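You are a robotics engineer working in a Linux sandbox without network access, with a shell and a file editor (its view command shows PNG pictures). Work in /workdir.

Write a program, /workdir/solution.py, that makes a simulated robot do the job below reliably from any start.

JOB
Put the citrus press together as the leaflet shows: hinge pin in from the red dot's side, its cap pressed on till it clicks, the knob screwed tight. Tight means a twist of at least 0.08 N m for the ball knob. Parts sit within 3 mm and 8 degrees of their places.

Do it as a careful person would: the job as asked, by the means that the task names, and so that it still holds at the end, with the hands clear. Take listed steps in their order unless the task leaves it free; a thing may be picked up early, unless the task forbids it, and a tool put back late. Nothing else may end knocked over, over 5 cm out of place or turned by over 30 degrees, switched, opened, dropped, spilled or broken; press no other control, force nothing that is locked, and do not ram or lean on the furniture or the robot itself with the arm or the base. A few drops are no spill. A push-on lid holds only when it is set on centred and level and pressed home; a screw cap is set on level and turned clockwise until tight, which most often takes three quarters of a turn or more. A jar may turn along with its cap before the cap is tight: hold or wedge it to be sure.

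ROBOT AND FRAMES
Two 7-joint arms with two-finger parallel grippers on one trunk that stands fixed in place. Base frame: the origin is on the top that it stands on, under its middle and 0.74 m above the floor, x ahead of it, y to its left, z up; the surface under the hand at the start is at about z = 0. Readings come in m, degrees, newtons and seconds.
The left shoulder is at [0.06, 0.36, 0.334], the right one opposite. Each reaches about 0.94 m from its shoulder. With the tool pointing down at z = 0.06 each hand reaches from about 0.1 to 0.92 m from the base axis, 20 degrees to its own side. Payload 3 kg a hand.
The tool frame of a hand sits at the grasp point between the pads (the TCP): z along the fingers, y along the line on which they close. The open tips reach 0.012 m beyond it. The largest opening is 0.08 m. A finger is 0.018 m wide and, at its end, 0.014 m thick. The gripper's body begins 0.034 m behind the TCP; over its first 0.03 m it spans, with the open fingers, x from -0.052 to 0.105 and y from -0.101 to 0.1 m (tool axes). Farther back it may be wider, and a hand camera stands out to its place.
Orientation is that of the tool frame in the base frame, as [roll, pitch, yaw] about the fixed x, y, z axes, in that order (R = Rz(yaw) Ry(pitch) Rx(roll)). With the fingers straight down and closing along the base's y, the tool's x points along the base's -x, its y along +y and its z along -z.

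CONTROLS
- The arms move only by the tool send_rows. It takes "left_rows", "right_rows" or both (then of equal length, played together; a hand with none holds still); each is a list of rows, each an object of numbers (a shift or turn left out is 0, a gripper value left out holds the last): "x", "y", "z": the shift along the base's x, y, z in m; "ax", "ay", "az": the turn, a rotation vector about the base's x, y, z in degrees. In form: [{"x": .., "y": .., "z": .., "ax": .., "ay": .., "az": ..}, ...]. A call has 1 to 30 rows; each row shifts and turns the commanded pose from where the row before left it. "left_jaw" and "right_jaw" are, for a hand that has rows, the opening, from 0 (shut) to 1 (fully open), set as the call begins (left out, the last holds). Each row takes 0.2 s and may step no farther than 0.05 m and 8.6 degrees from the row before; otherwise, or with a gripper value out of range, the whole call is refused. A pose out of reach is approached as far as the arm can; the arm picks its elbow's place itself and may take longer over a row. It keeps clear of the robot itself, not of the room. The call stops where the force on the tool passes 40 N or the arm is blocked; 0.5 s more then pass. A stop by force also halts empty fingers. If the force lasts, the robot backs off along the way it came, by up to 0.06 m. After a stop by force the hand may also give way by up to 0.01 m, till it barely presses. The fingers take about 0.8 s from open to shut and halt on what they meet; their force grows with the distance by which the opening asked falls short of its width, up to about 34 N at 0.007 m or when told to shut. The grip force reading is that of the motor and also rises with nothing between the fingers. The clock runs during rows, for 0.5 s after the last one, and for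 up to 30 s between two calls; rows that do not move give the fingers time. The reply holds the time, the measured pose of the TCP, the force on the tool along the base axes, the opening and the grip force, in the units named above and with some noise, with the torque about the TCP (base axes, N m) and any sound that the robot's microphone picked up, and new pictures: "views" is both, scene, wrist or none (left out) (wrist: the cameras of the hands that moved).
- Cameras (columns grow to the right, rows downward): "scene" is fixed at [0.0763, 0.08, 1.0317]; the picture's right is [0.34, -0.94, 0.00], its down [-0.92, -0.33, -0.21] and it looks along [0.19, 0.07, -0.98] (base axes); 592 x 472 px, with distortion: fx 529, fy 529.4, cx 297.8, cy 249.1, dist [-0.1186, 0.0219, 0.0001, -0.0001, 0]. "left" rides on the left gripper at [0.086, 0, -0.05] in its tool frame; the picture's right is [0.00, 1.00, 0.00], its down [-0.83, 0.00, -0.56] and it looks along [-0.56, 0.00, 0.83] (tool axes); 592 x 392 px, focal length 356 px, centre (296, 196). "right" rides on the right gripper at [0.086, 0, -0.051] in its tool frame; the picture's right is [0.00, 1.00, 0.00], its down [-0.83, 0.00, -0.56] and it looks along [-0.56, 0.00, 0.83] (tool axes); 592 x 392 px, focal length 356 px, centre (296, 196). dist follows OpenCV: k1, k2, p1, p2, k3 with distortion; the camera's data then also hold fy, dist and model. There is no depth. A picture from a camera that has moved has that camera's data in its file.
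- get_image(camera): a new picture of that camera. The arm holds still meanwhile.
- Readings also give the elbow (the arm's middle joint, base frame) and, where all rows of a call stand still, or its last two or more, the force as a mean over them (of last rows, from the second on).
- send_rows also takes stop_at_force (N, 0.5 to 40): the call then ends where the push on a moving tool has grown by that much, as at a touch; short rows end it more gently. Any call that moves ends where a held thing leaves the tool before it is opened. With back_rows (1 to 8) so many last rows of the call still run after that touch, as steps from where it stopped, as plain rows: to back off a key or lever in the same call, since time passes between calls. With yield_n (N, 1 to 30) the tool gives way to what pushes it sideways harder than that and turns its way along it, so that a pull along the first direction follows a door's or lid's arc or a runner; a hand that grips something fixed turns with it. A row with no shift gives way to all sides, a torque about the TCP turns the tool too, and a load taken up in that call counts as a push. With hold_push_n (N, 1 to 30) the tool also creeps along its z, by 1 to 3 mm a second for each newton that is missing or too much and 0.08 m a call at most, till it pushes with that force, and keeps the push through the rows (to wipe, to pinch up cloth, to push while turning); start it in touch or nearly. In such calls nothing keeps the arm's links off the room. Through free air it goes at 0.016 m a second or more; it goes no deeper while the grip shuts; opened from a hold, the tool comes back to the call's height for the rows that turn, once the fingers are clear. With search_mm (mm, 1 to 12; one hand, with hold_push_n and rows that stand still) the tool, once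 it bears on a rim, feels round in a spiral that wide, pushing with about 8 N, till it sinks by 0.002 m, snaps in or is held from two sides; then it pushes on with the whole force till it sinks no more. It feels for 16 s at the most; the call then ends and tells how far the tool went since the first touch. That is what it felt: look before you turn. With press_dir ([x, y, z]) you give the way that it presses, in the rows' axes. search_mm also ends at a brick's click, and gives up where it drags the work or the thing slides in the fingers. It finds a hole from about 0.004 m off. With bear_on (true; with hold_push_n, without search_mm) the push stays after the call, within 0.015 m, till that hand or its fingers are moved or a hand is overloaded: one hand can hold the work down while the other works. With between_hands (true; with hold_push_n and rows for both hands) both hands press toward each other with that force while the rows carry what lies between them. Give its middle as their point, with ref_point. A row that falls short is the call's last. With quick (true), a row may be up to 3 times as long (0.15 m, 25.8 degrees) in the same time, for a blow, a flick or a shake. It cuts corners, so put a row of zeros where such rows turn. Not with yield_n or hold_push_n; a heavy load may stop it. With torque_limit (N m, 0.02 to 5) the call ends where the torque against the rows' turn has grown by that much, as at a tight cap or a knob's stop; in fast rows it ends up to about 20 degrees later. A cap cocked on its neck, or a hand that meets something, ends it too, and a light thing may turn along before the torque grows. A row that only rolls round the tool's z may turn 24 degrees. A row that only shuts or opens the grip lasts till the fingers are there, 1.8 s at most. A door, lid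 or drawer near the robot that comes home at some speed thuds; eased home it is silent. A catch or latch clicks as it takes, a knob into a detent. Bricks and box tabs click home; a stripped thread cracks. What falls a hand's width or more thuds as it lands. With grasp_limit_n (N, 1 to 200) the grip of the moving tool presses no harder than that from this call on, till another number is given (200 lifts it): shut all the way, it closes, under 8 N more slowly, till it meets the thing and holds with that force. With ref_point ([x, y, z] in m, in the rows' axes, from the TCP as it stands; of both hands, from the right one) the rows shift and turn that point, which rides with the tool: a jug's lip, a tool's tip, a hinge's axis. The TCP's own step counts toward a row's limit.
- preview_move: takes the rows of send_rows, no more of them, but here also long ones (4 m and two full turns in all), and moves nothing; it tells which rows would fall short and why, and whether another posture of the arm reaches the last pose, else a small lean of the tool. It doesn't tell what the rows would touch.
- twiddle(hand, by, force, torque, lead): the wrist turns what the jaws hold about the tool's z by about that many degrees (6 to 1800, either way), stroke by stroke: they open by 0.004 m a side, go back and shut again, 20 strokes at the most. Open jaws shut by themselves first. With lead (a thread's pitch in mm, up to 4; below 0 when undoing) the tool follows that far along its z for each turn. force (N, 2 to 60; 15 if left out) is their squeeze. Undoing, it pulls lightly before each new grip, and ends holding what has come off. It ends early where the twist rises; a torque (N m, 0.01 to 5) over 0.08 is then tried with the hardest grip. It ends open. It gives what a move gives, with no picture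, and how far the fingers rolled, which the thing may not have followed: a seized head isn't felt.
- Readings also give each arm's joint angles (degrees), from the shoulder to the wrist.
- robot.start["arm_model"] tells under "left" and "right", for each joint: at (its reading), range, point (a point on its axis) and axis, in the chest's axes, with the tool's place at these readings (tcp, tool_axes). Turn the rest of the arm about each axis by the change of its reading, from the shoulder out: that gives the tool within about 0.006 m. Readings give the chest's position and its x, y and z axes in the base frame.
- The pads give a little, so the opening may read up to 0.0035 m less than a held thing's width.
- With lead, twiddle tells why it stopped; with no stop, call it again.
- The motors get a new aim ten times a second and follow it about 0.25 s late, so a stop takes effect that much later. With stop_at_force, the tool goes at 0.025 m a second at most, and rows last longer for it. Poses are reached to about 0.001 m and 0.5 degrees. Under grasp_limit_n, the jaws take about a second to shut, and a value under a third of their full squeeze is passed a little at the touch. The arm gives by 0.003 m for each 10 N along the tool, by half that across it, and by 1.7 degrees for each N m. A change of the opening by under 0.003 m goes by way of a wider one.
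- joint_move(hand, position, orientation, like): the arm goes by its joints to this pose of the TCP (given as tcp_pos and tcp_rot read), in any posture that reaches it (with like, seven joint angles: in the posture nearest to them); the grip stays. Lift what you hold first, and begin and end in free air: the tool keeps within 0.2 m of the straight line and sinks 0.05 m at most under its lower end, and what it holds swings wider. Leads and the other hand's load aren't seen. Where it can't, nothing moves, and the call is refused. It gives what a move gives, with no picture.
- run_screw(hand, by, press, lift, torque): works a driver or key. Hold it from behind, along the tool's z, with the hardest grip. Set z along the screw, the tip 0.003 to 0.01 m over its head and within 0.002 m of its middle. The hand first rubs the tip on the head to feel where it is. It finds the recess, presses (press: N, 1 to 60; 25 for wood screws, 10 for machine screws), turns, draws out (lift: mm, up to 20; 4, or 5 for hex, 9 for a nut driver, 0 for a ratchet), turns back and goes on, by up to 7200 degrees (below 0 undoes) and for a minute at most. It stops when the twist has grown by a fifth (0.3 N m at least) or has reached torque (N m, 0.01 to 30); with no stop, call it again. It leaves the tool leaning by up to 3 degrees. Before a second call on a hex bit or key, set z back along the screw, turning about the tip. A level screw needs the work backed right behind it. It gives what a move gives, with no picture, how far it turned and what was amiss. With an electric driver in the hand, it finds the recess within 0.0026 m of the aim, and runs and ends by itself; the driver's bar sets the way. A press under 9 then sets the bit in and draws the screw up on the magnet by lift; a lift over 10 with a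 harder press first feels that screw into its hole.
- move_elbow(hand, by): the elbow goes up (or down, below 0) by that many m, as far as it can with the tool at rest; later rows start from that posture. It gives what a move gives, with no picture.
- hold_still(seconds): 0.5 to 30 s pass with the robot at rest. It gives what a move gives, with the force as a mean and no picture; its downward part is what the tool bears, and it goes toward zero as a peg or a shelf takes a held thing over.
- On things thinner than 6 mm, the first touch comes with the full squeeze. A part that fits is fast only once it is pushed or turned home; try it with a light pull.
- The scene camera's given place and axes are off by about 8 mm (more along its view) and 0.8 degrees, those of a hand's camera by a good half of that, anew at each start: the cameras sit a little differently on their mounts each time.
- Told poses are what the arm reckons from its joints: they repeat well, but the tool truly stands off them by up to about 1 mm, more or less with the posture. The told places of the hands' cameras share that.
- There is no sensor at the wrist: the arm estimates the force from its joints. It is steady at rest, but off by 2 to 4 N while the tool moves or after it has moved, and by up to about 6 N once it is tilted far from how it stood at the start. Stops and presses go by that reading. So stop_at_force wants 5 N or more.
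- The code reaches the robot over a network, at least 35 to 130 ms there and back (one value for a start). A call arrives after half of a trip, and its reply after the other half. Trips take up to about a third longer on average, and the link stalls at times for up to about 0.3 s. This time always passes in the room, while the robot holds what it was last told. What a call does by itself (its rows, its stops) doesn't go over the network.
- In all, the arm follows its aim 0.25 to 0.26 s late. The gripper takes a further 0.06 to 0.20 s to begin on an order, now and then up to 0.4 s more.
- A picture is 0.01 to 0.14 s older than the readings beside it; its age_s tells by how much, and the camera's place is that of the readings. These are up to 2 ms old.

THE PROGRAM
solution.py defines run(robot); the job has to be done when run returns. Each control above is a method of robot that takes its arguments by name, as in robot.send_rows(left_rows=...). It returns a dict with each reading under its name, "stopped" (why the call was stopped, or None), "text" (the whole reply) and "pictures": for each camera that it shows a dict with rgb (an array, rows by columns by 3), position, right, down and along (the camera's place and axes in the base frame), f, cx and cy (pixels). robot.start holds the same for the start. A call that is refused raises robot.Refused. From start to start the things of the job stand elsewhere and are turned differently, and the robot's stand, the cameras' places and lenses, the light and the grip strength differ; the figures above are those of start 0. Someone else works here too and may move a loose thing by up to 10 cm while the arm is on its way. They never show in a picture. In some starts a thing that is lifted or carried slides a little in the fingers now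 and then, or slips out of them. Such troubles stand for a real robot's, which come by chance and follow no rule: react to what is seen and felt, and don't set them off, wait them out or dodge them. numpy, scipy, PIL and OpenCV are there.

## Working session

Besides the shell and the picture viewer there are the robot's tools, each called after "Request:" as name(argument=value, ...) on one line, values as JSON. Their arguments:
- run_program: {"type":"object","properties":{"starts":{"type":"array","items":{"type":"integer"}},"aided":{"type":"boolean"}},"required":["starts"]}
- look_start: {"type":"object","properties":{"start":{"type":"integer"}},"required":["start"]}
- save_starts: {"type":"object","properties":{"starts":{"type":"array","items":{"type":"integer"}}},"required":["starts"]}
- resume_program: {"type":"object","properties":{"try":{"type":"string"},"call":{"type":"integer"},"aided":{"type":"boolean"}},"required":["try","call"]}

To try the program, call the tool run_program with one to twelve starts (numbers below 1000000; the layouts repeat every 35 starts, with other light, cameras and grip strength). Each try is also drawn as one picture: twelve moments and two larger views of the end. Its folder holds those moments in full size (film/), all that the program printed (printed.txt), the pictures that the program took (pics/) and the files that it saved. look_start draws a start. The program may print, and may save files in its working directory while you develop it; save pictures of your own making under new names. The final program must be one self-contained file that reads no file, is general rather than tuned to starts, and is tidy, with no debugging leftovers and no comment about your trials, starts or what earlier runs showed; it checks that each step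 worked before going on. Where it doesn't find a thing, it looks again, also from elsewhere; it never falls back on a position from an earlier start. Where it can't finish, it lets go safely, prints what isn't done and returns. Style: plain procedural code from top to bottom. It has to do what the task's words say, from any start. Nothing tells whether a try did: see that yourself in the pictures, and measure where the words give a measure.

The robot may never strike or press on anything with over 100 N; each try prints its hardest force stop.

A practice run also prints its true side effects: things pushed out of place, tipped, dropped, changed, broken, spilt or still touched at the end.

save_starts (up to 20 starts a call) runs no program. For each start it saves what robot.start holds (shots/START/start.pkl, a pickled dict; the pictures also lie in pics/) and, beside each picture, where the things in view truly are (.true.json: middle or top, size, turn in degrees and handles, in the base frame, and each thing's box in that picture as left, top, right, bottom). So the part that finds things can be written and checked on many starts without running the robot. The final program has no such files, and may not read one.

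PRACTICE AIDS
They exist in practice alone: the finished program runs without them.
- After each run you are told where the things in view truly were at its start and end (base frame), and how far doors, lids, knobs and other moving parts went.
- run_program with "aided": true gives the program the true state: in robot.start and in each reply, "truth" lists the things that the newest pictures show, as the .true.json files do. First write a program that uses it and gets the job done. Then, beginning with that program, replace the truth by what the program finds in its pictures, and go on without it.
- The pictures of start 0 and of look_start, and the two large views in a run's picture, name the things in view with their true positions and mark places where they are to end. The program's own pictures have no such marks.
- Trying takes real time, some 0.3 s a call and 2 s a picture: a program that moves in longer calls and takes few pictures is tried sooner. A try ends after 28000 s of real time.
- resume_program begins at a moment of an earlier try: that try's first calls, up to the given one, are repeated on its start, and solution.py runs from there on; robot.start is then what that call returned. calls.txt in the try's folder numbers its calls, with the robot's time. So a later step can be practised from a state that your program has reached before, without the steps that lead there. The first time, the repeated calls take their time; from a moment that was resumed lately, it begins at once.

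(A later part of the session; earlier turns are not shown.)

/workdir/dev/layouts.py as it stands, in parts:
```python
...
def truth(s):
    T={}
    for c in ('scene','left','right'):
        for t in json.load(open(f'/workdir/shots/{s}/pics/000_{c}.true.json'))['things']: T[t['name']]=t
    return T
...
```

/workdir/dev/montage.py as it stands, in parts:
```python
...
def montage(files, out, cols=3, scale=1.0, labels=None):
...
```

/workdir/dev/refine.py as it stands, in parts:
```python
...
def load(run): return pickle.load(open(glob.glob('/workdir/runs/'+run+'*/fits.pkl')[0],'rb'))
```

```bash
cd /workdir/dev; cat src/g_fit.py src/h_see.py src/i_find.py
```

```text
# ---------------------------------------------------------------- fitting the shapes to pictures
# A thing in a view is a mesh with a chain: poses and names of unknown nudges that lead from the camera to it.

def nudge(x):
    return shift(*x[:3]) @ spin(*x[3:])


def resolve(chain, state):
    T, frames = np.eye(4), {}
    for link in chain:
        if isinstance(link, str):
            frames[link] = T
            link = nudge(state[link]) if link in state else np.eye(4)
        T = T @ link
    return T, frames


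def new_view(hand, reply):
    picture = reply["pictures"][hand]
    rgb = np.asarray(picture["rgb"], np.float32)
    soft = cv2.GaussianBlur(rgb, (0, 0), 0.7)
    red, green, blue = cv2.split(soft)
    return dict(hand=hand, tool=tcp(hand), gap=gap(hand), rgb=rgb, f=picture["f"], size=np.array(rgb.shape[1::-1]),
                centre=np.array([picture["cx"], picture["cy"]]) - 0.5,
                layers=cv2.merge([soft.mean(2), 1.5 * (red - green), 1.2 * (green - blue)]))


def look(hand):
    send(hand, np.repeat(STILL, 2, 0), views="wrist")
    return new_view(hand, job["read"])


def project(view, points):
    return points[..., :2] / np.maximum(points[..., 2:], 1) * view["f"] + view["centre"]


def sample(image, pixels):
    x, y = pixels.astype(np.float32).reshape(len(pixels), -1, 2).transpose(2, 0, 1)
    values = cv2.remap(image, x, y, cv2.INTER_LINEAR, borderMode=cv2.BORDER_REPLICATE)
    return values.reshape(pixels.shape[:-1] + image.shape[2:])


def facing(shape, T):
    return ((inv(T)[:3, 3] - shape["points"][shape["faces"][:, 0]]) * shape["normals"]).sum(1) > 0


def hidden(view, points, scene):
    pixels, covered = project(view, points), np.zeros(len(points), bool)
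    for shape, T in scene:
        corners = apply(T, shape["points"])
        spots = project(view, corners)
        near = np.flatnonzero((pixels > spots.min(0)).all(1) & (pixels < spots.max(0)).all(1) & ~covered)
        if not len(near):
            continue
        faces = shape["faces"][facing(shape, T)]
        M = np.concatenate([spots[faces], np.ones((len(faces), 3, 1))], 2)
        good = (corners[faces, 2] > 8).all(1) & (abs(np.linalg.det(M)) > 0.05)
        faces, M = faces[good], np.linalg.inv(M[good])
        shares = [np.column_stack([pixels[near], np.ones(len(near))]) @ M[:, :, k].T for k in range(3)]
        i, j = np.nonzero((shares[0] > 0) & (shares[1] > 0) & (shares[2] > 0))
        depth = 1 / sum(shares[k][i, j] / corners[faces[j, k], 2] for k in range(3))
        covered[near[i[depth < points[near[i], 2] - 0.8]]] = True
    return covered


def outline(view, shape, T, others=(), step=3.5):
    """Points, in the camera's frame, on the edges of a shape that show, and the edges' normals in the picture."""
    a, b = facing(shape, T)[shape["sides"].T]
    ends = apply(T, shape["points"])[shape["edges"][(a != b) | (a & shape["crease"])]]
    ends = ends[(ends[:, :, 2] > 20).all(1)]
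    run = project(view, ends[:, 1]) - project(view, ends[:, 0])
    length = np.linalg.norm(run, axis=1) + 1e-9
    marks = np.arange(step / 2, length.sum(), step)
    edge = np.searchsorted(np.cumsum(length), marks)
    share = ((np.cumsum(length)[edge] - marks) / length[edge])[:, None]
    points = ends[edge, 0] * share + ends[edge, 1] * (1 - share)
    pixels = project(view, points)
    keep = np.flatnonzero((pixels > 4).all(1) & (pixels < view["size"] - 5).all(1))
    keep = keep[~hidden(view, points[keep], [(shape, T), *others])]
    return points[keep], (run[edge, ::-1] * [1, -1] / length[edge, None])[keep]


def find_edges(view, pixels, normals, width):
    """How far along its normal the nearest clear edge lies from each pixel, and how clear that edge is."""
    offsets = np.arange(-np.ceil(2.5 * width) - 1.5, np.ceil(2.5 * width) + 1.6, 0.5)
    lines = pixels[:, None] + offsets[:, None] * normals[:, None]
    along = (normals[:, ::-1] * [1, -1])[:, None]
    profile = np.mean([sample(view["layers"], lines + k * along) for k in (-2, -1, 0, 1, 2)], 0)
    slope = np.linalg.norm(profile[:, 3:] - profile[:, :-3], axis=2) / 1.5 / (profile[:, :, :1].mean(1) + 25)
    offsets, inner = offsets[1:-4] + 0.75, slope[:, 1:-1]
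    score = (inner >= slope[:, :-2]) * (inner > slope[:, 2:]) * inner / (inner + 0.08)
    best = (score * np.exp(-0.5 * (offsets / width) ** 2)).argmax(1)
    a, b, c = [slope[np.arange(len(best)), best + k] for k in range(3)]
    found = offsets[best] + 0.25 * np.clip((a - c) / np.minimum(a - 2 * b + c, -1e-9), -1, 1)
    return found, score.any(1) * b ** 2 / (b ** 2 + 0.05 ** 2)


def scene_of(view, state):
    """The shapes of a view in the camera's frame, with the frames of their nudges."""
    return [(MESH[name], *resolve(chain, state)) for name, chain in view["things"]]


def edges_of(view, state, name):
    """For each thing of that name in the view: its outline, and the frames of its nudges."""
    scene = scene_of(view, state)
    for i, (shape, T, frames) in enumerate(scene):
        if view["things"][i][0] == name:
            others = [other[:2] for k, other in enumerate(scene) if k != i
                      and {name, view["things"][k][0]} != {"pad", "finger"} and view["things"][k][0] != "pad"]
            points, normals = outline(view, shape, T, others)
            if len(points) > 4:
                yield points, normals, frames


def fit(views, names, spread, reach=4, state=None):
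    """Finds the nudges that lay the named things' outlines on the pictures' edges.

    `spread` tells how large each nudge is likely to be, `reach` how many pixels off the outlines may lie at first.
    Gives the nudges and the share of each outline that was seen.
    """
    keys = list(spread)
    state = {key: np.array((state or {}).get(key, np.zeros(6)), float) for key in keys}
    stiffness = 1 / np.maximum(np.concatenate([spread[key] for key in keys]), 1e-3) ** 2
    for width in [*np.geomspace(reach, 1, 2 + int(2.6 * np.log(reach))), 1]:
        slopes, misses, weights, owners = [np.zeros((0, 6 * len(keys)))], [[]], [[]], []
        for view in views:
            for name in names:
                for points, normals, frames in edges_of(view, state, name):
                    miss, weight = find_edges(view, project(view, points), normals, width)
                    pull = np.column_stack([normals, -(normals * points[:, :2]).sum(1) / points[:, 2]])
                    pull *= view["f"] / points[:, 2:]
                    slope = np.zeros((len(points), len(keys), 6))
                    for key, F in frames.items():
                        if key in spread:
                            twist = np.radians(np.cross(points - F[:3, 3] - F[:3, :3] @ state[key][:3], pull))
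                            slope[:, keys.index(key)] = np.hstack([pull @ F[:3, :3], twist @ F[:3, :3]])
                    slopes.append(slope.reshape(len(points), -1))
                    misses.append(miss)
                    weights.append(weight)
                    owners += [name] * len(points)
        J, miss, weight = np.vstack(slopes), np.concatenate(misses), np.concatenate(weights)
        x, change = np.concatenate([state[key] for key in keys]), np.zeros(J.shape[1])
        for _ in range(4):
            trust = weight / (1 + ((miss - J @ change) / (0.7 * width)) ** 2) ** 2 / (2 * width) ** 2
            change = np.linalg.solve((J.T * trust) @ J + np.diag(stiffness), J.T @ (trust * miss) - stiffness * x)
        state = dict(zip(keys, (x + change).reshape(-1, 6)))
    seen = weight * (abs(miss - J @ change) < 1.2)
    return state, {name: seen[np.array(owners) == name].sum() / max(owners.count(name), 20) for name in names}


def edge_maps(view):
    """How clear an edge there is near each pixel, for eight directions of its normal."""
    if "edge_maps" not in view:
        light = cv2.blur(view["layers"][:, :, 0], (7, 7)) + 25
        dx, dy = [cv2.Sobel(view["layers"], cv2.CV_32F, *order) / 8 for order in ((1, 0), (0, 1))]
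        maps = []
        for angle in np.arange(8) * np.pi / 8:
            across, along = [np.linalg.norm(dx * float(np.cos(a)) + dy * float(np.sin(a)), axis=2) / light
                             for a in (angle, angle + np.pi / 2)]
            clear = np.maximum(across - along, 0) ** 2
            clear = cv2.dilate(clear / (clear + 0.05 ** 2), np.ones((2, 2), np.uint8), anchor=(0, 0))
            maps.append(cv2.GaussianBlur(clear, (0, 0), 0.8))
        view["edge_maps"] = np.pad(np.array(maps), ((0, 0), (1, 1), (1, 1)))
    return view["edge_maps"]


def edge_score(view, pixels, normals):
    direction = np.round(np.arctan2(normals[..., 1], normals[..., 0]) * 8 / np.pi).astype(int) % 8
    x, y = np.moveaxis(np.clip(pixels.astype(int) + 1, 0, view["size"] + 1), -1, 0)
    return edge_maps(view)[direction, y, x].mean(-1)


def sweep(view, name, key, reach, turns, step):
    """The nudge under which a thing's outline meets most edges, from a grid of shifts and a list of turns."""
    axes = [np.arange(-(r // step), r // step + 1) * step for r in reach]
    shifts = np.stack(np.meshgrid(*axes), -1).reshape(-1, 3)
    best, top = np.zeros(6), -1
    for turn in turns:
        for points, normals, frames in edges_of(view, {key: np.array([0, 0, 0, *turn])}, name):
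            every = len(points) // 250 + 1
            moved = points[::every] + (shifts @ frames[key][:3, :3].T)[:, None]
            score = edge_score(view, project(view, moved), normals[::every]) * min(1, len(points) / 30)
            score *= 1 - 0.1 * np.linalg.norm(shifts, axis=1) / max(reach)
            if score.max() > top:
                best, top = np.array([*shifts[score.argmax()], *turn]), score.max()
    return {key: best}

# ---------------------------------------------------------------- measuring where things are

# How far a thing may lie from where it is thought to be: x, y, z and the turns about them, in its own frame.
ON_TABLE = (5, 5, 0, 0, 0, 6)
PLAY = {"cup": (2, 2, 0, 0, 0, 0), "funnel": (0.7, 0.7, 0.2, 0.3, 0.3, 3), "reamer": (0.8, 0.8, 0.2, 0.3, 0.3, 0),
        "lever": (1, 1.5, 0.7, 1, 0.7, 1), "pin": (3, 0.1, 0.1, 0, 0.3, 0.3), "cap": (3, 0.2, 0.2, 0, 1, 1),
        "knob": (1, 1, 3, 1, 1, 0)}
STAND_NEAR = (0.6, 0.6, 0, 0, 0, 0.3)
IN_FINGERS = (2, 0.3, 2, 0.7, 4, 1)
ARM_ERROR = (0.7, 0.7, 0.7, 0.1, 0.1, 0.1)
CAMERA_ERROR = (3, 3, 3, 0.5, 0.5, 0.5)


def upright(T, z=0):
    return flat(T[0, 3], T[1, 3], yaw_of(T), z)


def furnish(view, slack="slack"):
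    """Puts the fingers and all known things into a view."""
    eye = ["lens", job["eye"][view["hand"]]]
    room, stand, things = eye + [slack, inv(view["tool"])], job["at"].get("stand"), []
    for side in (0, 180):
        things += [(name, eye + [spin(z=side) @ shift(y=view["gap"] / 2)]) for name in ("finger", "pad")]
    for name, T in job["at"].items():
        if name == job["held"]:
            if view["hand"] == job["holder"]:
                things.append((name, eye + [name, job["in_hand"]]))
        elif name in job["mounted"][1:]:
            things.append((name, room + [upright(stand), "stand", inv(stand) @ T, name]))
        else:
            things.append((name, room + [upright(T), name, inv(upright(T)) @ T]))
    view["things"] = things
    return view


def adopt(view, state, names):
    """Takes over the fitted poses of the named things; what is mounted goes along with the stand."""
    for name, chain in view["things"]:
        if name in names or "stand" in names and name in job["mounted"]:
            T = inv(job["eye"][view["hand"]]) @ resolve(chain, state)[0]
            if name == job["held"]:
                job["in_hand"] = T
            job["at"][name] = view["tool"] @ T


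def about_z(angles):
    return [(0, 0, angle) for angle in angles]


def locate(view, name, reach=14):
    """Measures a thing that stands near its known place, and tells how well it showed."""
    furnish(view)
    turns = about_z([0] if name in ROUND else [-6, -3, 0, 3, 6])
    state = sweep(view, name, name, (reach, reach, 0), turns, 1.0)
    spread = {name: np.array(ON_TABLE) * 3, "slack": ARM_ERROR}
    state, seen = fit([view], [name], spread, 3, state)
    if seen[name] > 0.3:
        adopt(view, state, [name])
    return seen[name]


def check_grip(view):
    """Measures how the held part sits in the fingers. A large slide is believed only if it fits clearly better."""
    name = job["held"]
    state, seen = fit([furnish(view)], [name], {name: np.array(IN_FINGERS) / 5})
    start = sweep(view, name, name, (7, 0, 7), [(0, turn, 0) for turn in range(-15, 16, 3)], 0.7)
    slid, seen_slid = fit([view], [name], {name: IN_FINGERS}, state=start)
    if seen_slid[name] > seen[name] + 0.08:
        state, seen = slid, seen_slid
    adopt(view, state, [name])
    return seen[name]


def check_stand(view, near=False):
    """Measures the stand and what is on it. From near by, too little of it shows to change much."""
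    names = job["mounted"]
    spread = {"slack": ARM_ERROR, "stand": STAND_NEAR if near else ON_TABLE}
    spread.update({name: PLAY[name] for name in names[1:]})
    state, seen = fit([furnish(view)], names, spread, 7)
    if not near and seen["stand"] < 0.6:
        start = sweep(view, "stand", "stand", (12, 12, 0), about_z(np.arange(-6, 7, 1.5)), 1)
        moved, seen_moved = fit([view], names, spread, state=start)
        if seen_moved["stand"] > seen["stand"] + 0.08:
            state, seen = moved, seen_moved
    adopt(view, state, names)
    return seen


def calibrate(hand):
    """Finds how the camera truly sits on the hand, from the pads and from several sides of the stand."""
    views, middle = [], apply(job["at"]["stand"], MIDDLE["stand"])
    park(OTHER[hand])
    jaws(hand, 80)
    for side in (90, 180, 270):
        poses = [(looking_at(tool((0, 0, 0), side + turn, tilt), middle, 250, 195), abs(turn) / 30 + abs(tilt - 15) / 30)
                 for turn in (-40, -20, 0, 20, 40) for tilt in (-15, 0, 15, 30, 45)]
        if visit(hand, poses):
            views.append(look(hand))
    state, spread = {}, {"lens": CAMERA_ERROR, "stand": ON_TABLE}
    for i, view in enumerate(views):
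        furnish(view, "slack %d" % i)
        spread["slack %d" % i] = ARM_ERROR
    state, seen = fit(views, ["stand", "pad"], spread, 9)
    if seen["stand"] < 0.3:
        raise Trouble("the stand is not where it was")
    job["eye"][hand] = nudge(state["lens"]) @ job["eye"][hand]
    job["at"]["stand"] = job["at"]["stand"] @ nudge(state["stand"])
    job["calibrated"].append(hand)

# ---------------------------------------------------------------- finding things on the table

def look_down(hand, x, y, height):
    poses = [(looking_at(tool((0, 0, 0), heading, 34), (x, y, 0), height, 0), abs(heading - 180) / 20)
             for heading in range(90, 271, 15)]
    return [look(hand)] if visit(hand, poses) else []


def overview():
    park("right")
    views = look_down("left", 310, 200, 500) + look_down("left", 310, 520, 500)
    park("left")
    return views + look_down("right", 310, -120, 500)
```

```bash
cd /workdir/dev; cat src/j_steps.py src/z_run.py; for f in build.py w_common.py w_cap3.py w_cap2.py w_cap4.py w_cap5.py w_cap6.py w_pin.py w_steps.py w_knob.py w_survey.py offline.py t_all.py showfit.py; do echo "#### $f"; cat $f; done
```

```text
# ---------------------------------------------------------------- taking and putting

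class Lost(Trouble):
    """A thing is not where it was last seen."""


def fetch(plan):
    name, hand, take = plan["name"], plan["hand"], plan["take"]
    jaws(hand, OPENING[name])
    set_out(hand, take)
    for _ in range(4):
        if locate(look(hand), name) < 0.3:
            raise Lost(name)
        G = job["at"][name] @ take["turn"] @ plan["grasp"]
        if apart(tcp(hand), raised(G, 55))[0] < 3:
            break
        move(hand, raised(G, 55))
    move(hand, raised(G, 25))
    if not feel(hand, G):
        raise Trouble("the fingers met something over the %s" % name)
    job["in_hand"] = inv(tcp(hand)) @ job["at"][name] @ take["turn"]
    job["in_hand"][1, 3] = 0
    jaws(hand, 0)
    if abs(gap(hand) + 1 - WIDTH[name]) > 4:
        jaws(hand, OPENING[name])
        raise Trouble("the fingers missed the %s" % name)
    job.update(held=name, holder=hand)
    move(hand, raised(G, 10), step=5)
    move(hand, raised(G, 55))
    check_grip(look(hand))


def let_go(hand):
    name = job["held"]
    job["at"][name] = tcp(hand) @ job["in_hand"]
    job.update(held=None, holder=None)
    jaws(hand, OPENING[name])


def set_down(hand, put):
    name = job["held"]
    set_out(hand, put)
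    check_grip(look(hand))
    G = put["goal"] @ inv(job["in_hand"])
    move(hand, raised(G, 55), raised(G, 20))
    move(hand, G, step=5)
    let_go(hand)
    job["at"][name] = put["goal"]
    move(hand, raised(G, 55))


def aim(step):
    """The tool pose that brings the held part to a pose in the stand's frame."""
    return job["at"]["stand"] @ step @ inv(job["in_hand"])


def sight(hand, near=True):
    view = look(hand)
    check_grip(view)
    return check_stand(view, near)


def miss(name, goal):
    return difference(goal, inv(job["at"]["stand"]) @ job["at"][name])

def begin(robot):
    job.clear()
    job.update(robot=robot, read=robot.start, at={}, held=None, holder=None, heard="", trail={hand: [] for hand in SIDE}, in_hand=None, mounted=["stand"], calibrated=[],
               eye={hand: inv(CAMERA) for hand in SIDE}, clutter=[box(100, 800, -900, 900, 0, 280)])
    job["sent"] = {hand: tcp(hand) for hand in SIDE}
    for hand in SIDE:
        move(hand, raised(tcp(hand), max(0, 360 - tcp(hand)[2, 3])))
#### build.py
import glob,sys
src='\n'.join(open(f).read().rstrip('\n')+'\n' for f in sorted(glob.glob('/workdir/dev/src/*.py')))
open('/workdir/dev/sol.py','w').write(src)
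if len(sys.argv)>1:
    extra='' if sys.argv[1]=='final' else '\n\n'+open('/workdir/dev/w_common.py').read()+open('/workdir/dev/'+sys.argv[1]).read()
    open('/workdir/solution.py','w').write(src+extra)
#### w_common.py
import sys; sys.path.insert(0,'/workdir/dev')
import devtools,offline,pickle,time,traceback
LOG=[];FITS=[]
def note(*a):
    LOG.append(' '.join(str(x) for x in a))
def r1(v,n=1): return np.round(np.array(v,float),n).tolist()
_call=call
def call(control,**a):
    hand=a.get('hand') or ('left' if 'left_rows' in a else 'right')
    short={k:(v if 'rows' not in k else '%d rows sum %s'%(len(v),r1(np.array([list(r.values()) for r in v]).sum(0)*[1e3,1e3,1e3,1,1,1]))) for k,v in a.items() if k not in('hand','orientation','position')}
    if 'like' in short: short['like']=r1(short['like'],0)
    who='/'.join(f.name for f in traceback.extract_stack()[-5:-1] if f.name not in('send','run','<module>'))
    try: r=_call(control,**a)
    except Trouble as e:
        note('REFUSED',who,hand,short,'from',r1(reading(hand,'joint angles'),0));raise
    job['calls']=job.get('calls',0)+1
    extra=[l for l in r['text'].split('\n') if any(w in l.lower() for w in('sound','heard','click','thud','crack','stopp','short','felt','twid','roll','stroke'))]
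    note('#%d %.0fs'%(job['calls'],r['t']),who,hand[0],short,'->',r1(tcp(hand)[:3,3]),'gap',r1(gap(hand)),'F',r1(reading(hand,'ft_force')),*(['J',r1(reading(hand,'joint angles'),0)] if control=='joint_move' else []),r['stopped'] or '',*extra)
    return r
_fit=fit
def fit(views,names,spread,reach=4,state=None):
    widths=reach;r=_fit(views,names,spread,widths,state)
    note('   FIT%d'%len(FITS),traceback.extract_stack()[-2].name,{k:r1(v,2) for k,v in r[0].items() if not k.startswith('slack ') and abs(v).max()>.005},{k:round(float(v),2) for k,v in r[1].items()})
    FITS.append(([devtools.slim(v) for v in views],names,spread,widths,state,r));return r
def use_truth(robot):
    d,s=devtools.which_layout(robot);offline.setup(s)
    job['at']=dict(offline.job['at']);job['clutter']=offline.job['clutter'];job['table']=offline.job['table'];return s
def checkpoint(tag):
    pickle.dump({k:v for k,v in job.items() if k not in('robot','read')},open('cp_%s.pkl'%tag,'wb'));print('checkpoint',tag,'call',job.get('calls'))
def restore(robot,path):
    job.clear();job.update(pickle.load(open(path,'rb')),robot=robot,read=robot.start)
    for k,v in dict(holder=None,heard='',trail={h:[] for h in SIDE}).items(): job.setdefault(k,v)
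    if 'sent' not in job: job['sent']={h:tcp(h) for h in SIDE}
def guarded(robot,body):
    t0=time.time()
    try: body(robot)
    except Exception as e:
        tb=traceback.extract_tb(e.__traceback__);print('FAILED',repr(e),' < '.join('%s:%d'%(f.name,f.lineno) for f in tb[::-1][:7]))
    open('log.txt','w').write('\n'.join(LOG)+'\n');pickle.dump(FITS,open('fits.pkl','wb'));print('real %.0f s, cpu %.0f s'%(time.time()-t0,time.process_time()))
#### w_cap3.py
def body(robot):
    restore(robot,'/workdir/runs/021_start32/cp_pin_done.pkl');job.update(holder=None,heard='',trail={h:[] for h in SIDE});offline.setup(32);job['table']=offline.job['table'];name='cap'
    job['at']['pin']=job['at']['stand']@PLACE['pin']
    plan=plan_detour(name);fetch(plan);set_down(plan['hand'],plan['put']);print('set at',r1(job['at']['cap'][:3,3]),r1(yaw_of(job['at']['cap'])))
    for dx,dy,tw in((0,0,0),(60,0,0),(-40,0,0),(0,40,0)):
        move(plan['hand'],raised(plan['put']['path'][1],20)@shift(dx,dy));print('seen',r1(locate(look(plan['hand']),'cap'),2),r1(job['at']['cap'][:3,3]),r1(yaw_of(job['at']['cap'])))
    plan=plan_transfer(name,[job['at'][name]]);fetch(plan);hand,put=plan['hand'],plan['put'];way,goal=put['way'],put['goal'];other=OTHER[hand];job['plan']=plan
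    set_out(hand,put);sight(hand,False)
    move(hand,aim(way[0]),aim(shift(-16)@goal));sight(hand)
    move(hand,aim(shift(-1)@goal),step=2);sight(hand);print(r1(miss(name,goal)),'tilt',offline.tilt_of(plan['grasp']))
    S=job['at']['stand'];u=S[:3,0];push=choose(other,ways_to_push(),0,['cap','pin'],np.inf,reading(hand,'joint angles'));path=push['path']
    jaws(other,0);swing(other,push['path'][0],push['joints']);job['push']=push
    move(other,path[1]);move(other,shift(*u*7)@path[2],step=3);T=aim(goal);checkpoint('pusher');job['heard']=''
    for k in range(16):
        b=np.clip((T[:3,3]-tcp(hand)[:3,3])@u-.3,-1,1.5);rows=lambda d:named(np.array([[*u*d/2,0,0,0]]*2))
        call('send_rows',**{hand+'_rows':rows(b),other+'_rows':rows(-1.2)})
        print(k,'cap %.1f pin %.1f'%((tcp(hand)-T)[:3,3]@u,(tcp(other)-path[2])[:3,3]@u),'F',r1(reading(hand,'ft_force')@u),r1(reading(other,'ft_force')@u),'gap',r1(gap(hand)),job['heard'],job['read']['stopped'] or '')
        if job['heard'] or abs(reading(other,'ft_force')@u)>30: break
    job['sent']={h:tcp(h) for h in SIDE}
    look(hand);let_go(hand);move(other,path[1],path[0]);park(other)
    print(job['heard']);job['mounted'].append('cap');move(hand,aim(way[0]));move(hand,put['path'][0]);print(check_stand(look(hand)),r1(miss('cap',goal)),r1(miss('pin',PLACE['pin'])))
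    checkpoint('cap_done')
def run(robot): guarded(robot,body)
#### w_cap2.py
def heard(): return [l for l in job['read']['text'].split('\n') if 'heard' in l.lower()]
def body(robot):
    restore(robot,'/workdir/runs/021_start32/cp_pusher.pkl');hand,put=job['plan']['hand'],job['plan']['put'];way,goal=put['way'],put['goal'];other=OTHER[hand]
    S=job['at']['stand'];u=S[:3,0];path=job['push']['path']
    move(other,path[1]);move(other,shift(*u*7)@path[2],step=3);T=aim(goal)
    for k in range(16):
        b=np.clip((T[:3,3]-tcp(hand)[:3,3])@u-.3,-1,1.5);rows=lambda d:[dict(zip(('x','y','z','ax','ay','az'),(u*d/2e3).tolist()+[0,0,0]))]*2
        call('send_rows',**{hand+'_rows':rows(b),other+'_rows':rows(-1.2)})
        print(k,'cap %.1f pin %.1f'%((tcp(hand)-T)[:3,3]@u,(tcp(other)-path[2])[:3,3]@u),'F',r1(reading(hand,'ft_force')@u),r1(reading(other,'ft_force')@u),heard(),job['read']['stopped'] or '')
        if heard() or abs(reading(other,'ft_force')@u)>30: break
    print(job['read']['text'][-400:]);print(list(job['read']))
    job['sent']={h:tcp(h) for h in SIDE}
    look(hand);move(other,path[1],path[0]);park(other)
    let_go(hand);print(heard());job['mounted'].append('cap');move(hand,aim(way[0]));move(hand,put['path'][0]);print(check_stand(look(hand)),r1(miss('cap',goal)),r1(miss('pin',PLACE['pin'])))
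    checkpoint('cap_done')
def run(robot): guarded(robot,body)
#### w_cap4.py
def body(robot):
    restore(robot,'/workdir/runs/023_start32/cp_pusher.pkl');job['sent']={h:tcp(h) for h in SIDE};job.update(held=None,holder=None,heard='');job['mounted'].append('cap')
    S=job['at']['stand'];job['at']['cap']=S@PLACE['cap'];hand='right'
    move(hand,raised(tcp(hand),60));park('left');jaws(hand,80)
    opts=[]
    for h in(90,270):
        for t in(0,15,30):
            G=S@tool((-1.3,HINGE_Y,HINGE_Z+3),h,t);opts.append(dict(cost=0,path=[looking_at(G,apply(S,(0,HINGE_Y,HINGE_Z)),150,100),raised(G,50),G]))
    w=choose(hand,opts,80,[]);swing(hand,w['path'][0],w['joints']);print(check_stand(look(hand)),r1(miss('cap',PLACE['cap'])[0]),r1(miss('pin',PLACE['pin'])[0]))
    G=job['at']['stand']@inv(S)@w['path'][2];move(hand,raised(G,50));look(hand);move(hand,G,step=8);look(hand)
    for f in(5,8,12,16,20,25,200):
        jaws(hand,0,f);call('hold_still',seconds=1);print(f,r1(gap(hand),2),r1(reading(hand,'finger_force')),job['heard'])
    look(hand);jaws(hand,80);move(hand,raised(G,50));look(hand);print(job['heard'])
def run(robot): guarded(robot,body)
#### w_cap5.py
def body(robot):
    restore(robot,'/workdir/runs/023_start32/cp_pusher.pkl');job['sent']={h:tcp(h) for h in SIDE};job.update(held=None,holder=None,heard='');job['mounted'].append('cap')
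    S=job['at']['stand'];job['at']['cap']=S@PLACE['cap'];job['at']['pin']=S@PLACE['pin'];hand='right';other='left'
    move(hand,raised(tcp(hand),50));check_stand(look(hand));check_stand(look(hand));S=job['at']['stand'];u=S[:3,0]
    jaws(hand,30);jaws(other,30)
    g=shift(-2,0,-3)@grasps('cap')[2][0];w=choose(hand,ways_to_mount('cap',g)[6:7],30,['cap','pin']);swing(hand,w['path'][0],w['joints']);move(hand,*w['path'][1:3]);move(hand,S@w['goal']@g,step=4);jaws(hand,0)
    g2=shift(2,0,-3)@grasps('pin')[3][0];w2=choose(other,ways_to_mount('pin',g2),30,['cap','pin'],np.inf,reading(hand,'joint angles'));swing(other,w2['path'][0],w2['joints']);move(other,*w2['path'][1:3]);move(other,S@w2['goal']@g2,step=4);jaws(other,0)
    A,B=tcp(hand),tcp(other);rows=lambda d:named(np.array([[*u*d/2,0,0,0]]*2));checkpoint('both')
    for k in range(9):
        call('send_rows',**{hand+'_rows':rows(-.6),other+'_rows':rows(.6)})
        print(k,'cap %.1f pin %.1f'%((tcp(hand)-A)[:3,3]@u,(tcp(other)-B)[:3,3]@u),'F',r1(reading(hand,'ft_force')@u),r1(reading(other,'ft_force')@u),'gap',r1(gap(hand)),r1(gap(other)),job['heard'],job['read']['stopped'] or '')
    look(hand)
def run(robot): guarded(robot,body)
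#### w_cap6.py
def body(robot):
    restore(robot,'/workdir/runs/025_start32/cp_both.pkl');A,B=job['sent']['right'],job['sent']['left'];job['sent']={h:tcp(h) for h in SIDE};hand='right';other='left';u=job['at']['stand'][:3,0]
    rows=lambda d:named(np.array([[*u*d/2,0,0,0]]*2));tot=-5.4
    for d in [2,2,2,1,1,.5,.5,.5,.5,.5,.5,.5,.5,.5,-2,-2,-2,-1,-.5,-.5,-.5,-.5,-.5,-.5,-.5]:
        job['heard']='';tot+=d
        call('send_rows',**{hand+'_rows':rows(d),other+'_rows':rows(-d)})
        a,b=(tcp(hand)-A)[:3,3]@u,(tcp(other)-B)[:3,3]@u
        print('%.1f cap %.1f pin %.1f apart %.1f'%(tot,a,b,b-a),'F',r1(reading(hand,'ft_force')@u),r1(reading(other,'ft_force')@u),job['heard'],job['read']['stopped'] or '')
def run(robot): guarded(robot,body)
#### w_pin.py
def transfer(name):
    plan=plan_transfer(name,[job['at'][name]],lambda g:ways_to_mount(name,g),True)
    note('PLAN',name,plan['hand'],offline.tilt_of(plan['grasp']),plan['cost'])
    fetch(name,plan);hand,put=plan['hand'],plan['put']
    set_out(hand,put);sight(hand,False);job['plan']=plan
    return hand,put['way'],put['goal']
def report(tag,hand,name,goal):
    S=job['at']['stand'];sight(hand);print(tag,r1(miss(name,goal),1),'F',r1(reading(hand,'ft_force')@S[:3,:3]),'stand moved',r1(difference(S,job['at']['stand'])[0]@S[:3,:3]),*(['pin',r1(miss('pin',PLACE['pin'])[0])] if name=='cap' else []))
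def body(robot):
    restore(robot,'/workdir/runs/014_start12/cp_lever_done.pkl')
    for n in job['mounted'][1:]: job['at'][n]=job['at']['stand']@PLACE[n]
    for h in SIDE: job['eye'][h]=shift(0,.7,0)@job['eye'][h]
    hand,way,goal=transfer('pin')
    move(hand,aim(way[0]),aim(shift(50)@goal));report('out',hand,'pin',goal)
    for d in(30,0):
        ok=feel(hand,aim(shift(d)@goal),force=5,step=1.5);report((d,ok),hand,'pin',goal)
    let_go(hand);job['mounted'].append('pin');move(hand,shift(z=45)@tcp(hand));move(hand,job['plan']['put']['path'][0]);check_stand(look(hand));print('pin',r1(miss('pin',goal)))
    checkpoint('pin_done')
    hand,way,goal=transfer('cap')
    move(hand,aim(way[0]),aim(shift(-16)@goal));report('out',hand,'cap',goal);checkpoint('cap_near')
    for d in(-10,-8,-6,-4,-2,0,2,4):
        ok=feel(hand,aim(shift(d)@goal),force=5,step=1);report((d,ok),hand,'cap',goal)
        if not ok: break
def run(robot): guarded(robot,body)
#### w_steps.py
def body(robot):
    begin(robot);use_truth(robot)
    for name in ('cup','funnel','reamer','lever'):
        plan=plan_transfer(name,[job['at'][name]],lambda g:ways_to_mount(name,g),True)
        note('PLAN',name,plan['hand'],offline.tilt_of(plan['grasp']),plan['cost'])
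        fetch(name,plan);checkpoint(name+'_held')
        set_out(plan['hand'],plan['put'])
        (mount_cup if name=='cup' else mount_from_above)(plan['hand'],plan['put']);checkpoint(name+'_done')
def run(robot): guarded(robot,body)
#### w_knob.py
def body(robot):
    restore(robot,'/workdir/runs/018_start12/cp_knob_on.pkl');hand='right';job.update(held=None,holder=None)
    job['sent'][hand]=tcp(hand);move(hand,raised(tcp(hand),-55))
    def tw(by,tq,lead):
        job['heard']='';y=yaw_of(tcp(hand));call('twiddle',hand=hand,by=by,force=15,torque=tq,lead=lead)
        print(by,tq,'t',job['read']['t'],'yaw',r1(yaw_of(tcp(hand))-y),job['read']['stopped'],job['heard'],job['read'].get('fingers rolled'),job['read'].get('strokes'))
    for tq in(.06,.08,.1,.13): tw(-25,tq,-1)
    for tq in(.15,.2,.3,.5,1): tw(120 if tq==.15 else 40,tq,1)
    job['sent'][hand]=tcp(hand);move(hand,raised(tcp(hand),55));look(hand)
def run(robot): guarded(robot,body)
#### w_survey.py
def body(robot):
    begin(robot)
    views=overview()
    s=use_truth(robot)
    pickle.dump(dict(layout=s,views=[devtools.slim(v) for v in views]),open('survey.pkl','wb'))
    for hand in('right','left'): calibrate(hand)
def run(robot): guarded(robot,body)
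#### offline.py
from sol import *
import layouts
NAME={'green press stand':'stand','juice cup':'cup','juice funnel':'funnel','reamer cone':'reamer','press lever':'lever','hinge pin':'pin','pin cap':'cap','ball knob':'knob','pin rest':'rest','citrus press leaflet':'leaflet'}
def from_truth(things):
    at={};T={NAME[t['name']]:t for t in things if t['name'] in NAME}
    for n,t in T.items():
        x,y,z=np.array(t['centre'])*1e3;yaw=t['yaw']
        if n=='funnel': at[n]=flat(x,y,yaw)@shift(-13)
        elif n=='pin': at[n]=flat(x,y,yaw-11,z)
        elif n=='cap': at[n]=flat(x,y,yaw-157,z)
        elif n=='leaflet': at[n]=flat(x,y,yaw+90)@shift(-96.5)
        else: at[n]=flat(x,y,yaw)
    if 'rest' not in at and 'pin' in at: at['rest']=at['pin']@shift(-17.6,0,-20)
    return at
def setup(s):
    job.clear();job['at']=from_truth(layouts.truth(s).values());job['clutter']=[]
    if 'reamer' not in job['at']: job['at']['reamer']=flat(420,280)
    job['mounted']=['stand']
    L=job['at'].pop('leaflet');job['clutter']=leaflet_hull(L)+leaflet_hull(shift(L[0,3],L[1,3]-550))
    pts=[T[:2,3] for T in job['at'].values()]+[(60,360),(60,-360),(0,0),(L[0,3],L[1,3]+200),(L[0,3],L[1,3]-600)]
    job['table']=cv2.convexHull(np.array(pts,np.float32))
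def tilt_of(G): return round(np.degrees(np.arcsin(G[2,0])))
#### t_all.py
from offline import *
import time,sys
def txt(p): return '%s%3d %3.1f+%3.1f'%(p['hand'][0],tilt_of(p['grasp']),p['take']['cost'],p['put']['cost']) if p else '------------'
for s in [int(a) for a in sys.argv[1:]] or layouts.STARTS:
    setup(s);out=[];t0=time.time()
    for n in PLACE:
        p=plan_transfer(n,[job['at'][n]]) if n!='cap' else None;t=n[:3]+' '+txt(p)
        if not p:
            p=plan_detour(n);t=n[:3].upper()+' '+txt(p)
            if p: job['at'][n]=p['put']['goal'];t+='>'+txt(plan_transfer(n,[job['at'][n]]))
        out.append(t)
        job['at'][n]=job['at']['stand']@PLACE[n];job['mounted'].append(n)
    print('%2d'%s,'|'.join(out),'%.0fs'%(time.time()-t0),flush=True)
#### showfit.py
import sys,pickle
from sol import *
from PIL import Image
from montage import montage
def revive(v):
    v=dict(v);rgb=v['rgb'].astype(np.float32);job['read']={v['hand']+'_tcp_pos':[0,0,0],v['hand']+'_tcp_rot':[0,0,0],v['hand']+'_finger_gap':0}
    n=new_view(v['hand'],dict(pictures={v['hand']:dict(rgb=rgb,f=v['f'],cx=296,cy=196)}));v['layers']=n['layers'];v['rgb']=rgb;return v
def draw(v,state,names,k=1,crop=None):
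    im=cv2.resize(v['rgb'].astype(np.uint8),None,fx=k,fy=k,interpolation=cv2.INTER_CUBIC)
    for name in names:
        for P,N,F in edges_of(v,state,name):
            uv=project(v,P);d,w=find_edges(v,uv,N,1)
            for u,dd,ww in zip(uv,d,w): cv2.circle(im,tuple(np.round(((u+0.5)*k-0.5)*16).astype(int)),13,(0,255,255) if abs(dd)<1.2 and ww>.3 else (255,0,255),-1,cv2.LINE_AA,4)
    if crop: im=im[int(crop[1]*k):int(crop[3]*k),int(crop[0]*k):int(crop[2]*k)]
    return Image.fromarray(im)
if __name__=='__main__':
    import glob
    F=pickle.load(open(glob.glob('/workdir/runs/'+sys.argv[1]+'*/fits.pkl')[0],'rb'));k=float(sys.argv[2]);ims=[];lab=[]
    for a in sys.argv[3:]:
        i,*c=a.split(':');views,names,spread,widths,s0,(st,seen)=F[int(i)]
        for v in views: ims.append(draw(revive(v),st,names,k,[int(x) for x in c[0].split(',')] if c else None));lab.append(i)
    montage(ims,'/workdir/dev/m1.png',min(len(ims),max(1,1900//max(i.width for i in ims))),1,lab)
```

```bash
cd /workdir/dev; cat devtools.py layouts.py montage.py; ls /workdir /workdir/runs /workdir/shots | head -120; ls /workdir/runs/012_start5 /workdir/runs/012_start5/pics
```

```text
"""Helpers for practice runs: truth, logs."""
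import sys,pickle,numpy as np,os,time
sys.path.insert(0,'/workdir/dev')
import layouts
def which_layout(robot):
    T={t['name']:t for t in robot.start['truth']};best=None
    for s in layouts.STARTS:
        L=layouts.truth(s);d=[np.linalg.norm(np.array(L[n]['centre'])-T[n]['centre']) for n in T if n in L]
        if d and(best is None or np.median(d)<best[0]): best=(np.median(d),s)
    return best
def slim(view): return {k:(v.astype(np.uint8) if k=='rgb' else v) for k,v in view.items() if k not in('layers','edge_maps')}
import json,pickle,numpy as np,glob
NAMES=['green press stand','juice cup','juice funnel','reamer cone','press lever','hinge pin','pin cap','ball knob','pin rest','citrus press leaflet']
def truth(s):
    T={}
    for c in ('scene','left','right'):
        for t in json.load(open(f'/workdir/shots/{s}/pics/000_{c}.true.json'))['things']: T[t['name']]=t
    return T
def start(s): return pickle.load(open(f'/workdir/shots/{s}/start.pkl','rb'))
STARTS=[s for s in range(35) if s!=13]
if __name__=='__main__':
  for s in STARTS:
    T=truth(s); d=start(s)
    def f(n,y=True):
        if n not in T: return '      -       '
        t=T[n]; return '%4d,%4d'%(t['centre'][0]*1000,t['centre'][1]*1000)+(',%4d'%t['yaw'] if y else '')
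    print('%2d'%s,'S',f(NAMES[0]),'C',f(NAMES[1],0),'F',f(NAMES[2]),'R',f(NAMES[3],0),'L',f(NAMES[4]),'P',f(NAMES[5]),'K',f(NAMES[7],0),'Lf',f(NAMES[9],0))
  for s in STARTS:
    d=start(s);p=d['pictures']
    print(s,np.round(d['left_tcp_pos'],2),np.round(d['right_tcp_pos'],2),'cam',np.round(p['scene']['position'],2),int(p['scene']['f']),p['scene']['rgb'].shape[:2],int(p['left']['f']),int(p['right']['f']),p['left']['rgb'].shape[:2],d['chest position'],d['arm_model']['left']['point'][0], 'dist' in p['left'])
import sys, numpy as np
from PIL import Image, ImageDraw
def montage(files, out, cols=3, scale=1.0, labels=None):
    ims=[Image.open(f).convert('RGB') if isinstance(f,str) else f for f in files]
    w=max(i.width for i in ims); h=max(i.height for i in ims)
    w=int(w*scale);h=int(h*scale)
    rows=(len(ims)+cols-1)//cols
    M=Image.new('RGB',(w*cols,h*rows))
    for k,i in enumerate(ims):
        i=i.resize((int(i.width*scale),int(i.height*scale)),Image.LANCZOS)
        d=ImageDraw.Draw(i); d.text((3,3),str(labels[k]) if labels else (files[k][-28:] if isinstance(files[k],str) else ''),fill=(255,255,0))
        M.paste(i,((k%cols)*w,(k//cols)*h))
    M.save(out)
if __name__=='__main__':
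    montage(sys.argv[4:],sys.argv[1],int(sys.argv[2]),float(sys.argv[3]))
/workdir:
dev
pics
runs
shots
solution.py
start0

/workdir/runs:
003_start5
004_start0
005_start28
006_start0
007_start0
008_start0
008_start2
008_start5
009_start2
009_start5
010_start5
011_start2
012_start1
012_start12
012_start15
012_start2
012_start22
012_start24
012_start28
012_start33
012_start4
012_start5
012_start6
012_start9
013_start4
014_start12
015_start12
016_start12
017_start12
018_start12
019_start12
020_start12
021_start32
022_start32
023_start32
024_start32
025_start32
026_start32
027_start32
028_start12
029_start12
030_start12

/workdir/shots:
0
1
10
11
12
14
15
16
17
18
19
2
20
21
22
23
24
25
26
27
28
29
3
30
31
32
33
34
4
5
6
7
8
9
/workdir/runs/012_start5:
calls.txt
film
film.png
fits.pkl
log.txt
pics
printed.txt
solution.py
survey.pkl

/workdir/runs/012_start5/pics:
000_left.json
000_left.png
000_right.json
000_right.png
000_scene.json
000_scene.png
007_left.json
007_left.png
011_left.json
011_left.png
017_right.json
017_right.png
023_right.json
023_right.png
028_right.json
028_right.png
033_right.json
033_right.png
043_left.json
043_left.png
046_left.json
046_left.png
050_left.json
050_left.png
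```

View /workdir/start0/pics/000_scene.png

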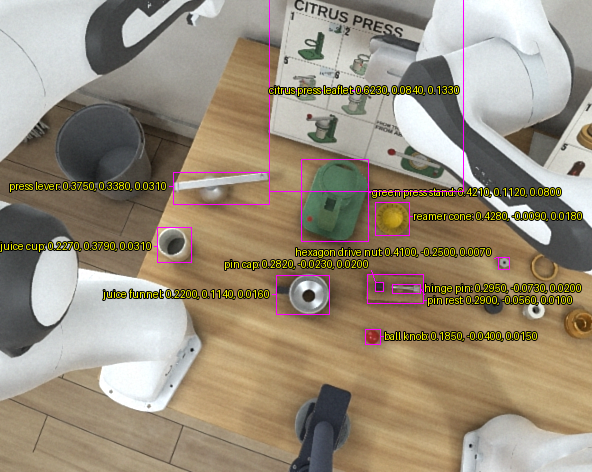

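```bash
cd /workdir/dev; cat > t_sv2.py <<'E'
import pickle,glob,sys
from montage import montage
from PIL import Image
ims=[];lab=[]
for s in sys.argv[1:]:
    d=pickle.load(open(glob.glob('/workdir/runs/*_start%s/survey.pkl'%s)[-1],'rb'))
    for v in d['views']: ims.append(Image.fromarray(v['rgb']));lab.append(s)
montage(ims,'m1.png',3,1,lab)
E
python3 t_sv2.py 5 12 28; ls /workdir/runs/*/survey.pkl; python3 -c "
import layouts,json
T=layouts.truth(5)
for n,t in T.items(): print(n,{k:v for k,v in t.items() if k not in('name','box')})
"
```

```text
/workdir/runs/008_start0/survey.pkl
/workdir/runs/008_start2/survey.pkl
/workdir/runs/008_start5/survey.pkl
/workdir/runs/009_start2/survey.pkl
/workdir/runs/009_start5/survey.pkl
/workdir/runs/012_start1/survey.pkl
/workdir/runs/012_start12/survey.pkl
/workdir/runs/012_start15/survey.pkl
/workdir/runs/012_start2/survey.pkl
/workdir/runs/012_start22/survey.pkl
/workdir/runs/012_start24/survey.pkl
/workdir/runs/012_start28/survey.pkl
/workdir/runs/012_start33/survey.pkl
/workdir/runs/012_start4/survey.pkl
/workdir/runs/012_start5/survey.pkl
/workdir/runs/012_start6/survey.pkl
/workdir/runs/012_start9/survey.pkl
green press stand {'centre': [0.159, 0.153, 0.08], 'size': [0.11, 0.152, 0.159], 'yaw': 92.0, 'tilt': 0, 'foot_top_z': [0.0, 0.159]}
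juice cup {'centre': [0.024, 0.19, 0.031], 'size': [0.056, 0.056, 0.062], 'yaw': -62.0, 'tilt': 0, 'foot_top_z': [0.0, 0.062]}
juice funnel {'centre': [0.379, 0.13, 0.016], 'size': [0.102, 0.076, 0.032], 'yaw': -106.0, 'tilt': 0, 'foot_top_z': [0.0, 0.032]}
reamer cone {'centre': [0.404, -0.04, 0.018], 'size': [0.069, 0.069, 0.036], 'yaw': -86.0, 'tilt': 0, 'foot_top_z': [0.0, 0.036]}
press lever {'centre': [0.314, 0.326, 0.031], 'size': [0.057, 0.189, 0.062], 'yaw': 49.0, 'tilt': 0, 'foot_top_z': [0.0, 0.062]}
hinge pin {'centre': [0.29, -0.034, 0.02], 'size': [0.016, 0.016, 0.054], 'yaw': -107.0, 'tilt': 90, 'foot_top_z': [0.012, 0.028]}
pin cap {'centre': [0.314, 0.012, 0.02], 'size': [0.016, 0.016, 0.014], 'yaw': 39.0, 'tilt': 90, 'foot_top_z': [0.012, 0.028]}
ball knob {'centre': [0.385, -0.2, 0.015], 'size': [0.028, 0.028, 0.03], 'yaw': -77.0, 'tilt': 0, 'foot_top_z': [0.0, 0.03]}
citrus press leaflet {'centre': [0.559, 0.202, 0.133], 'size': [0.42, 0.193, 0.265], 'yaw': -89.0, 'tilt': 0, 'foot_top_z': [0.0, 0.265]}
pin rest {'centre': [0.298, -0.018, 0.01], 'size': [0.11, 0.05, 0.02], 'yaw': -118.0, 'tilt': 0, 'foot_top_z': [0.0, 0.021]}
```

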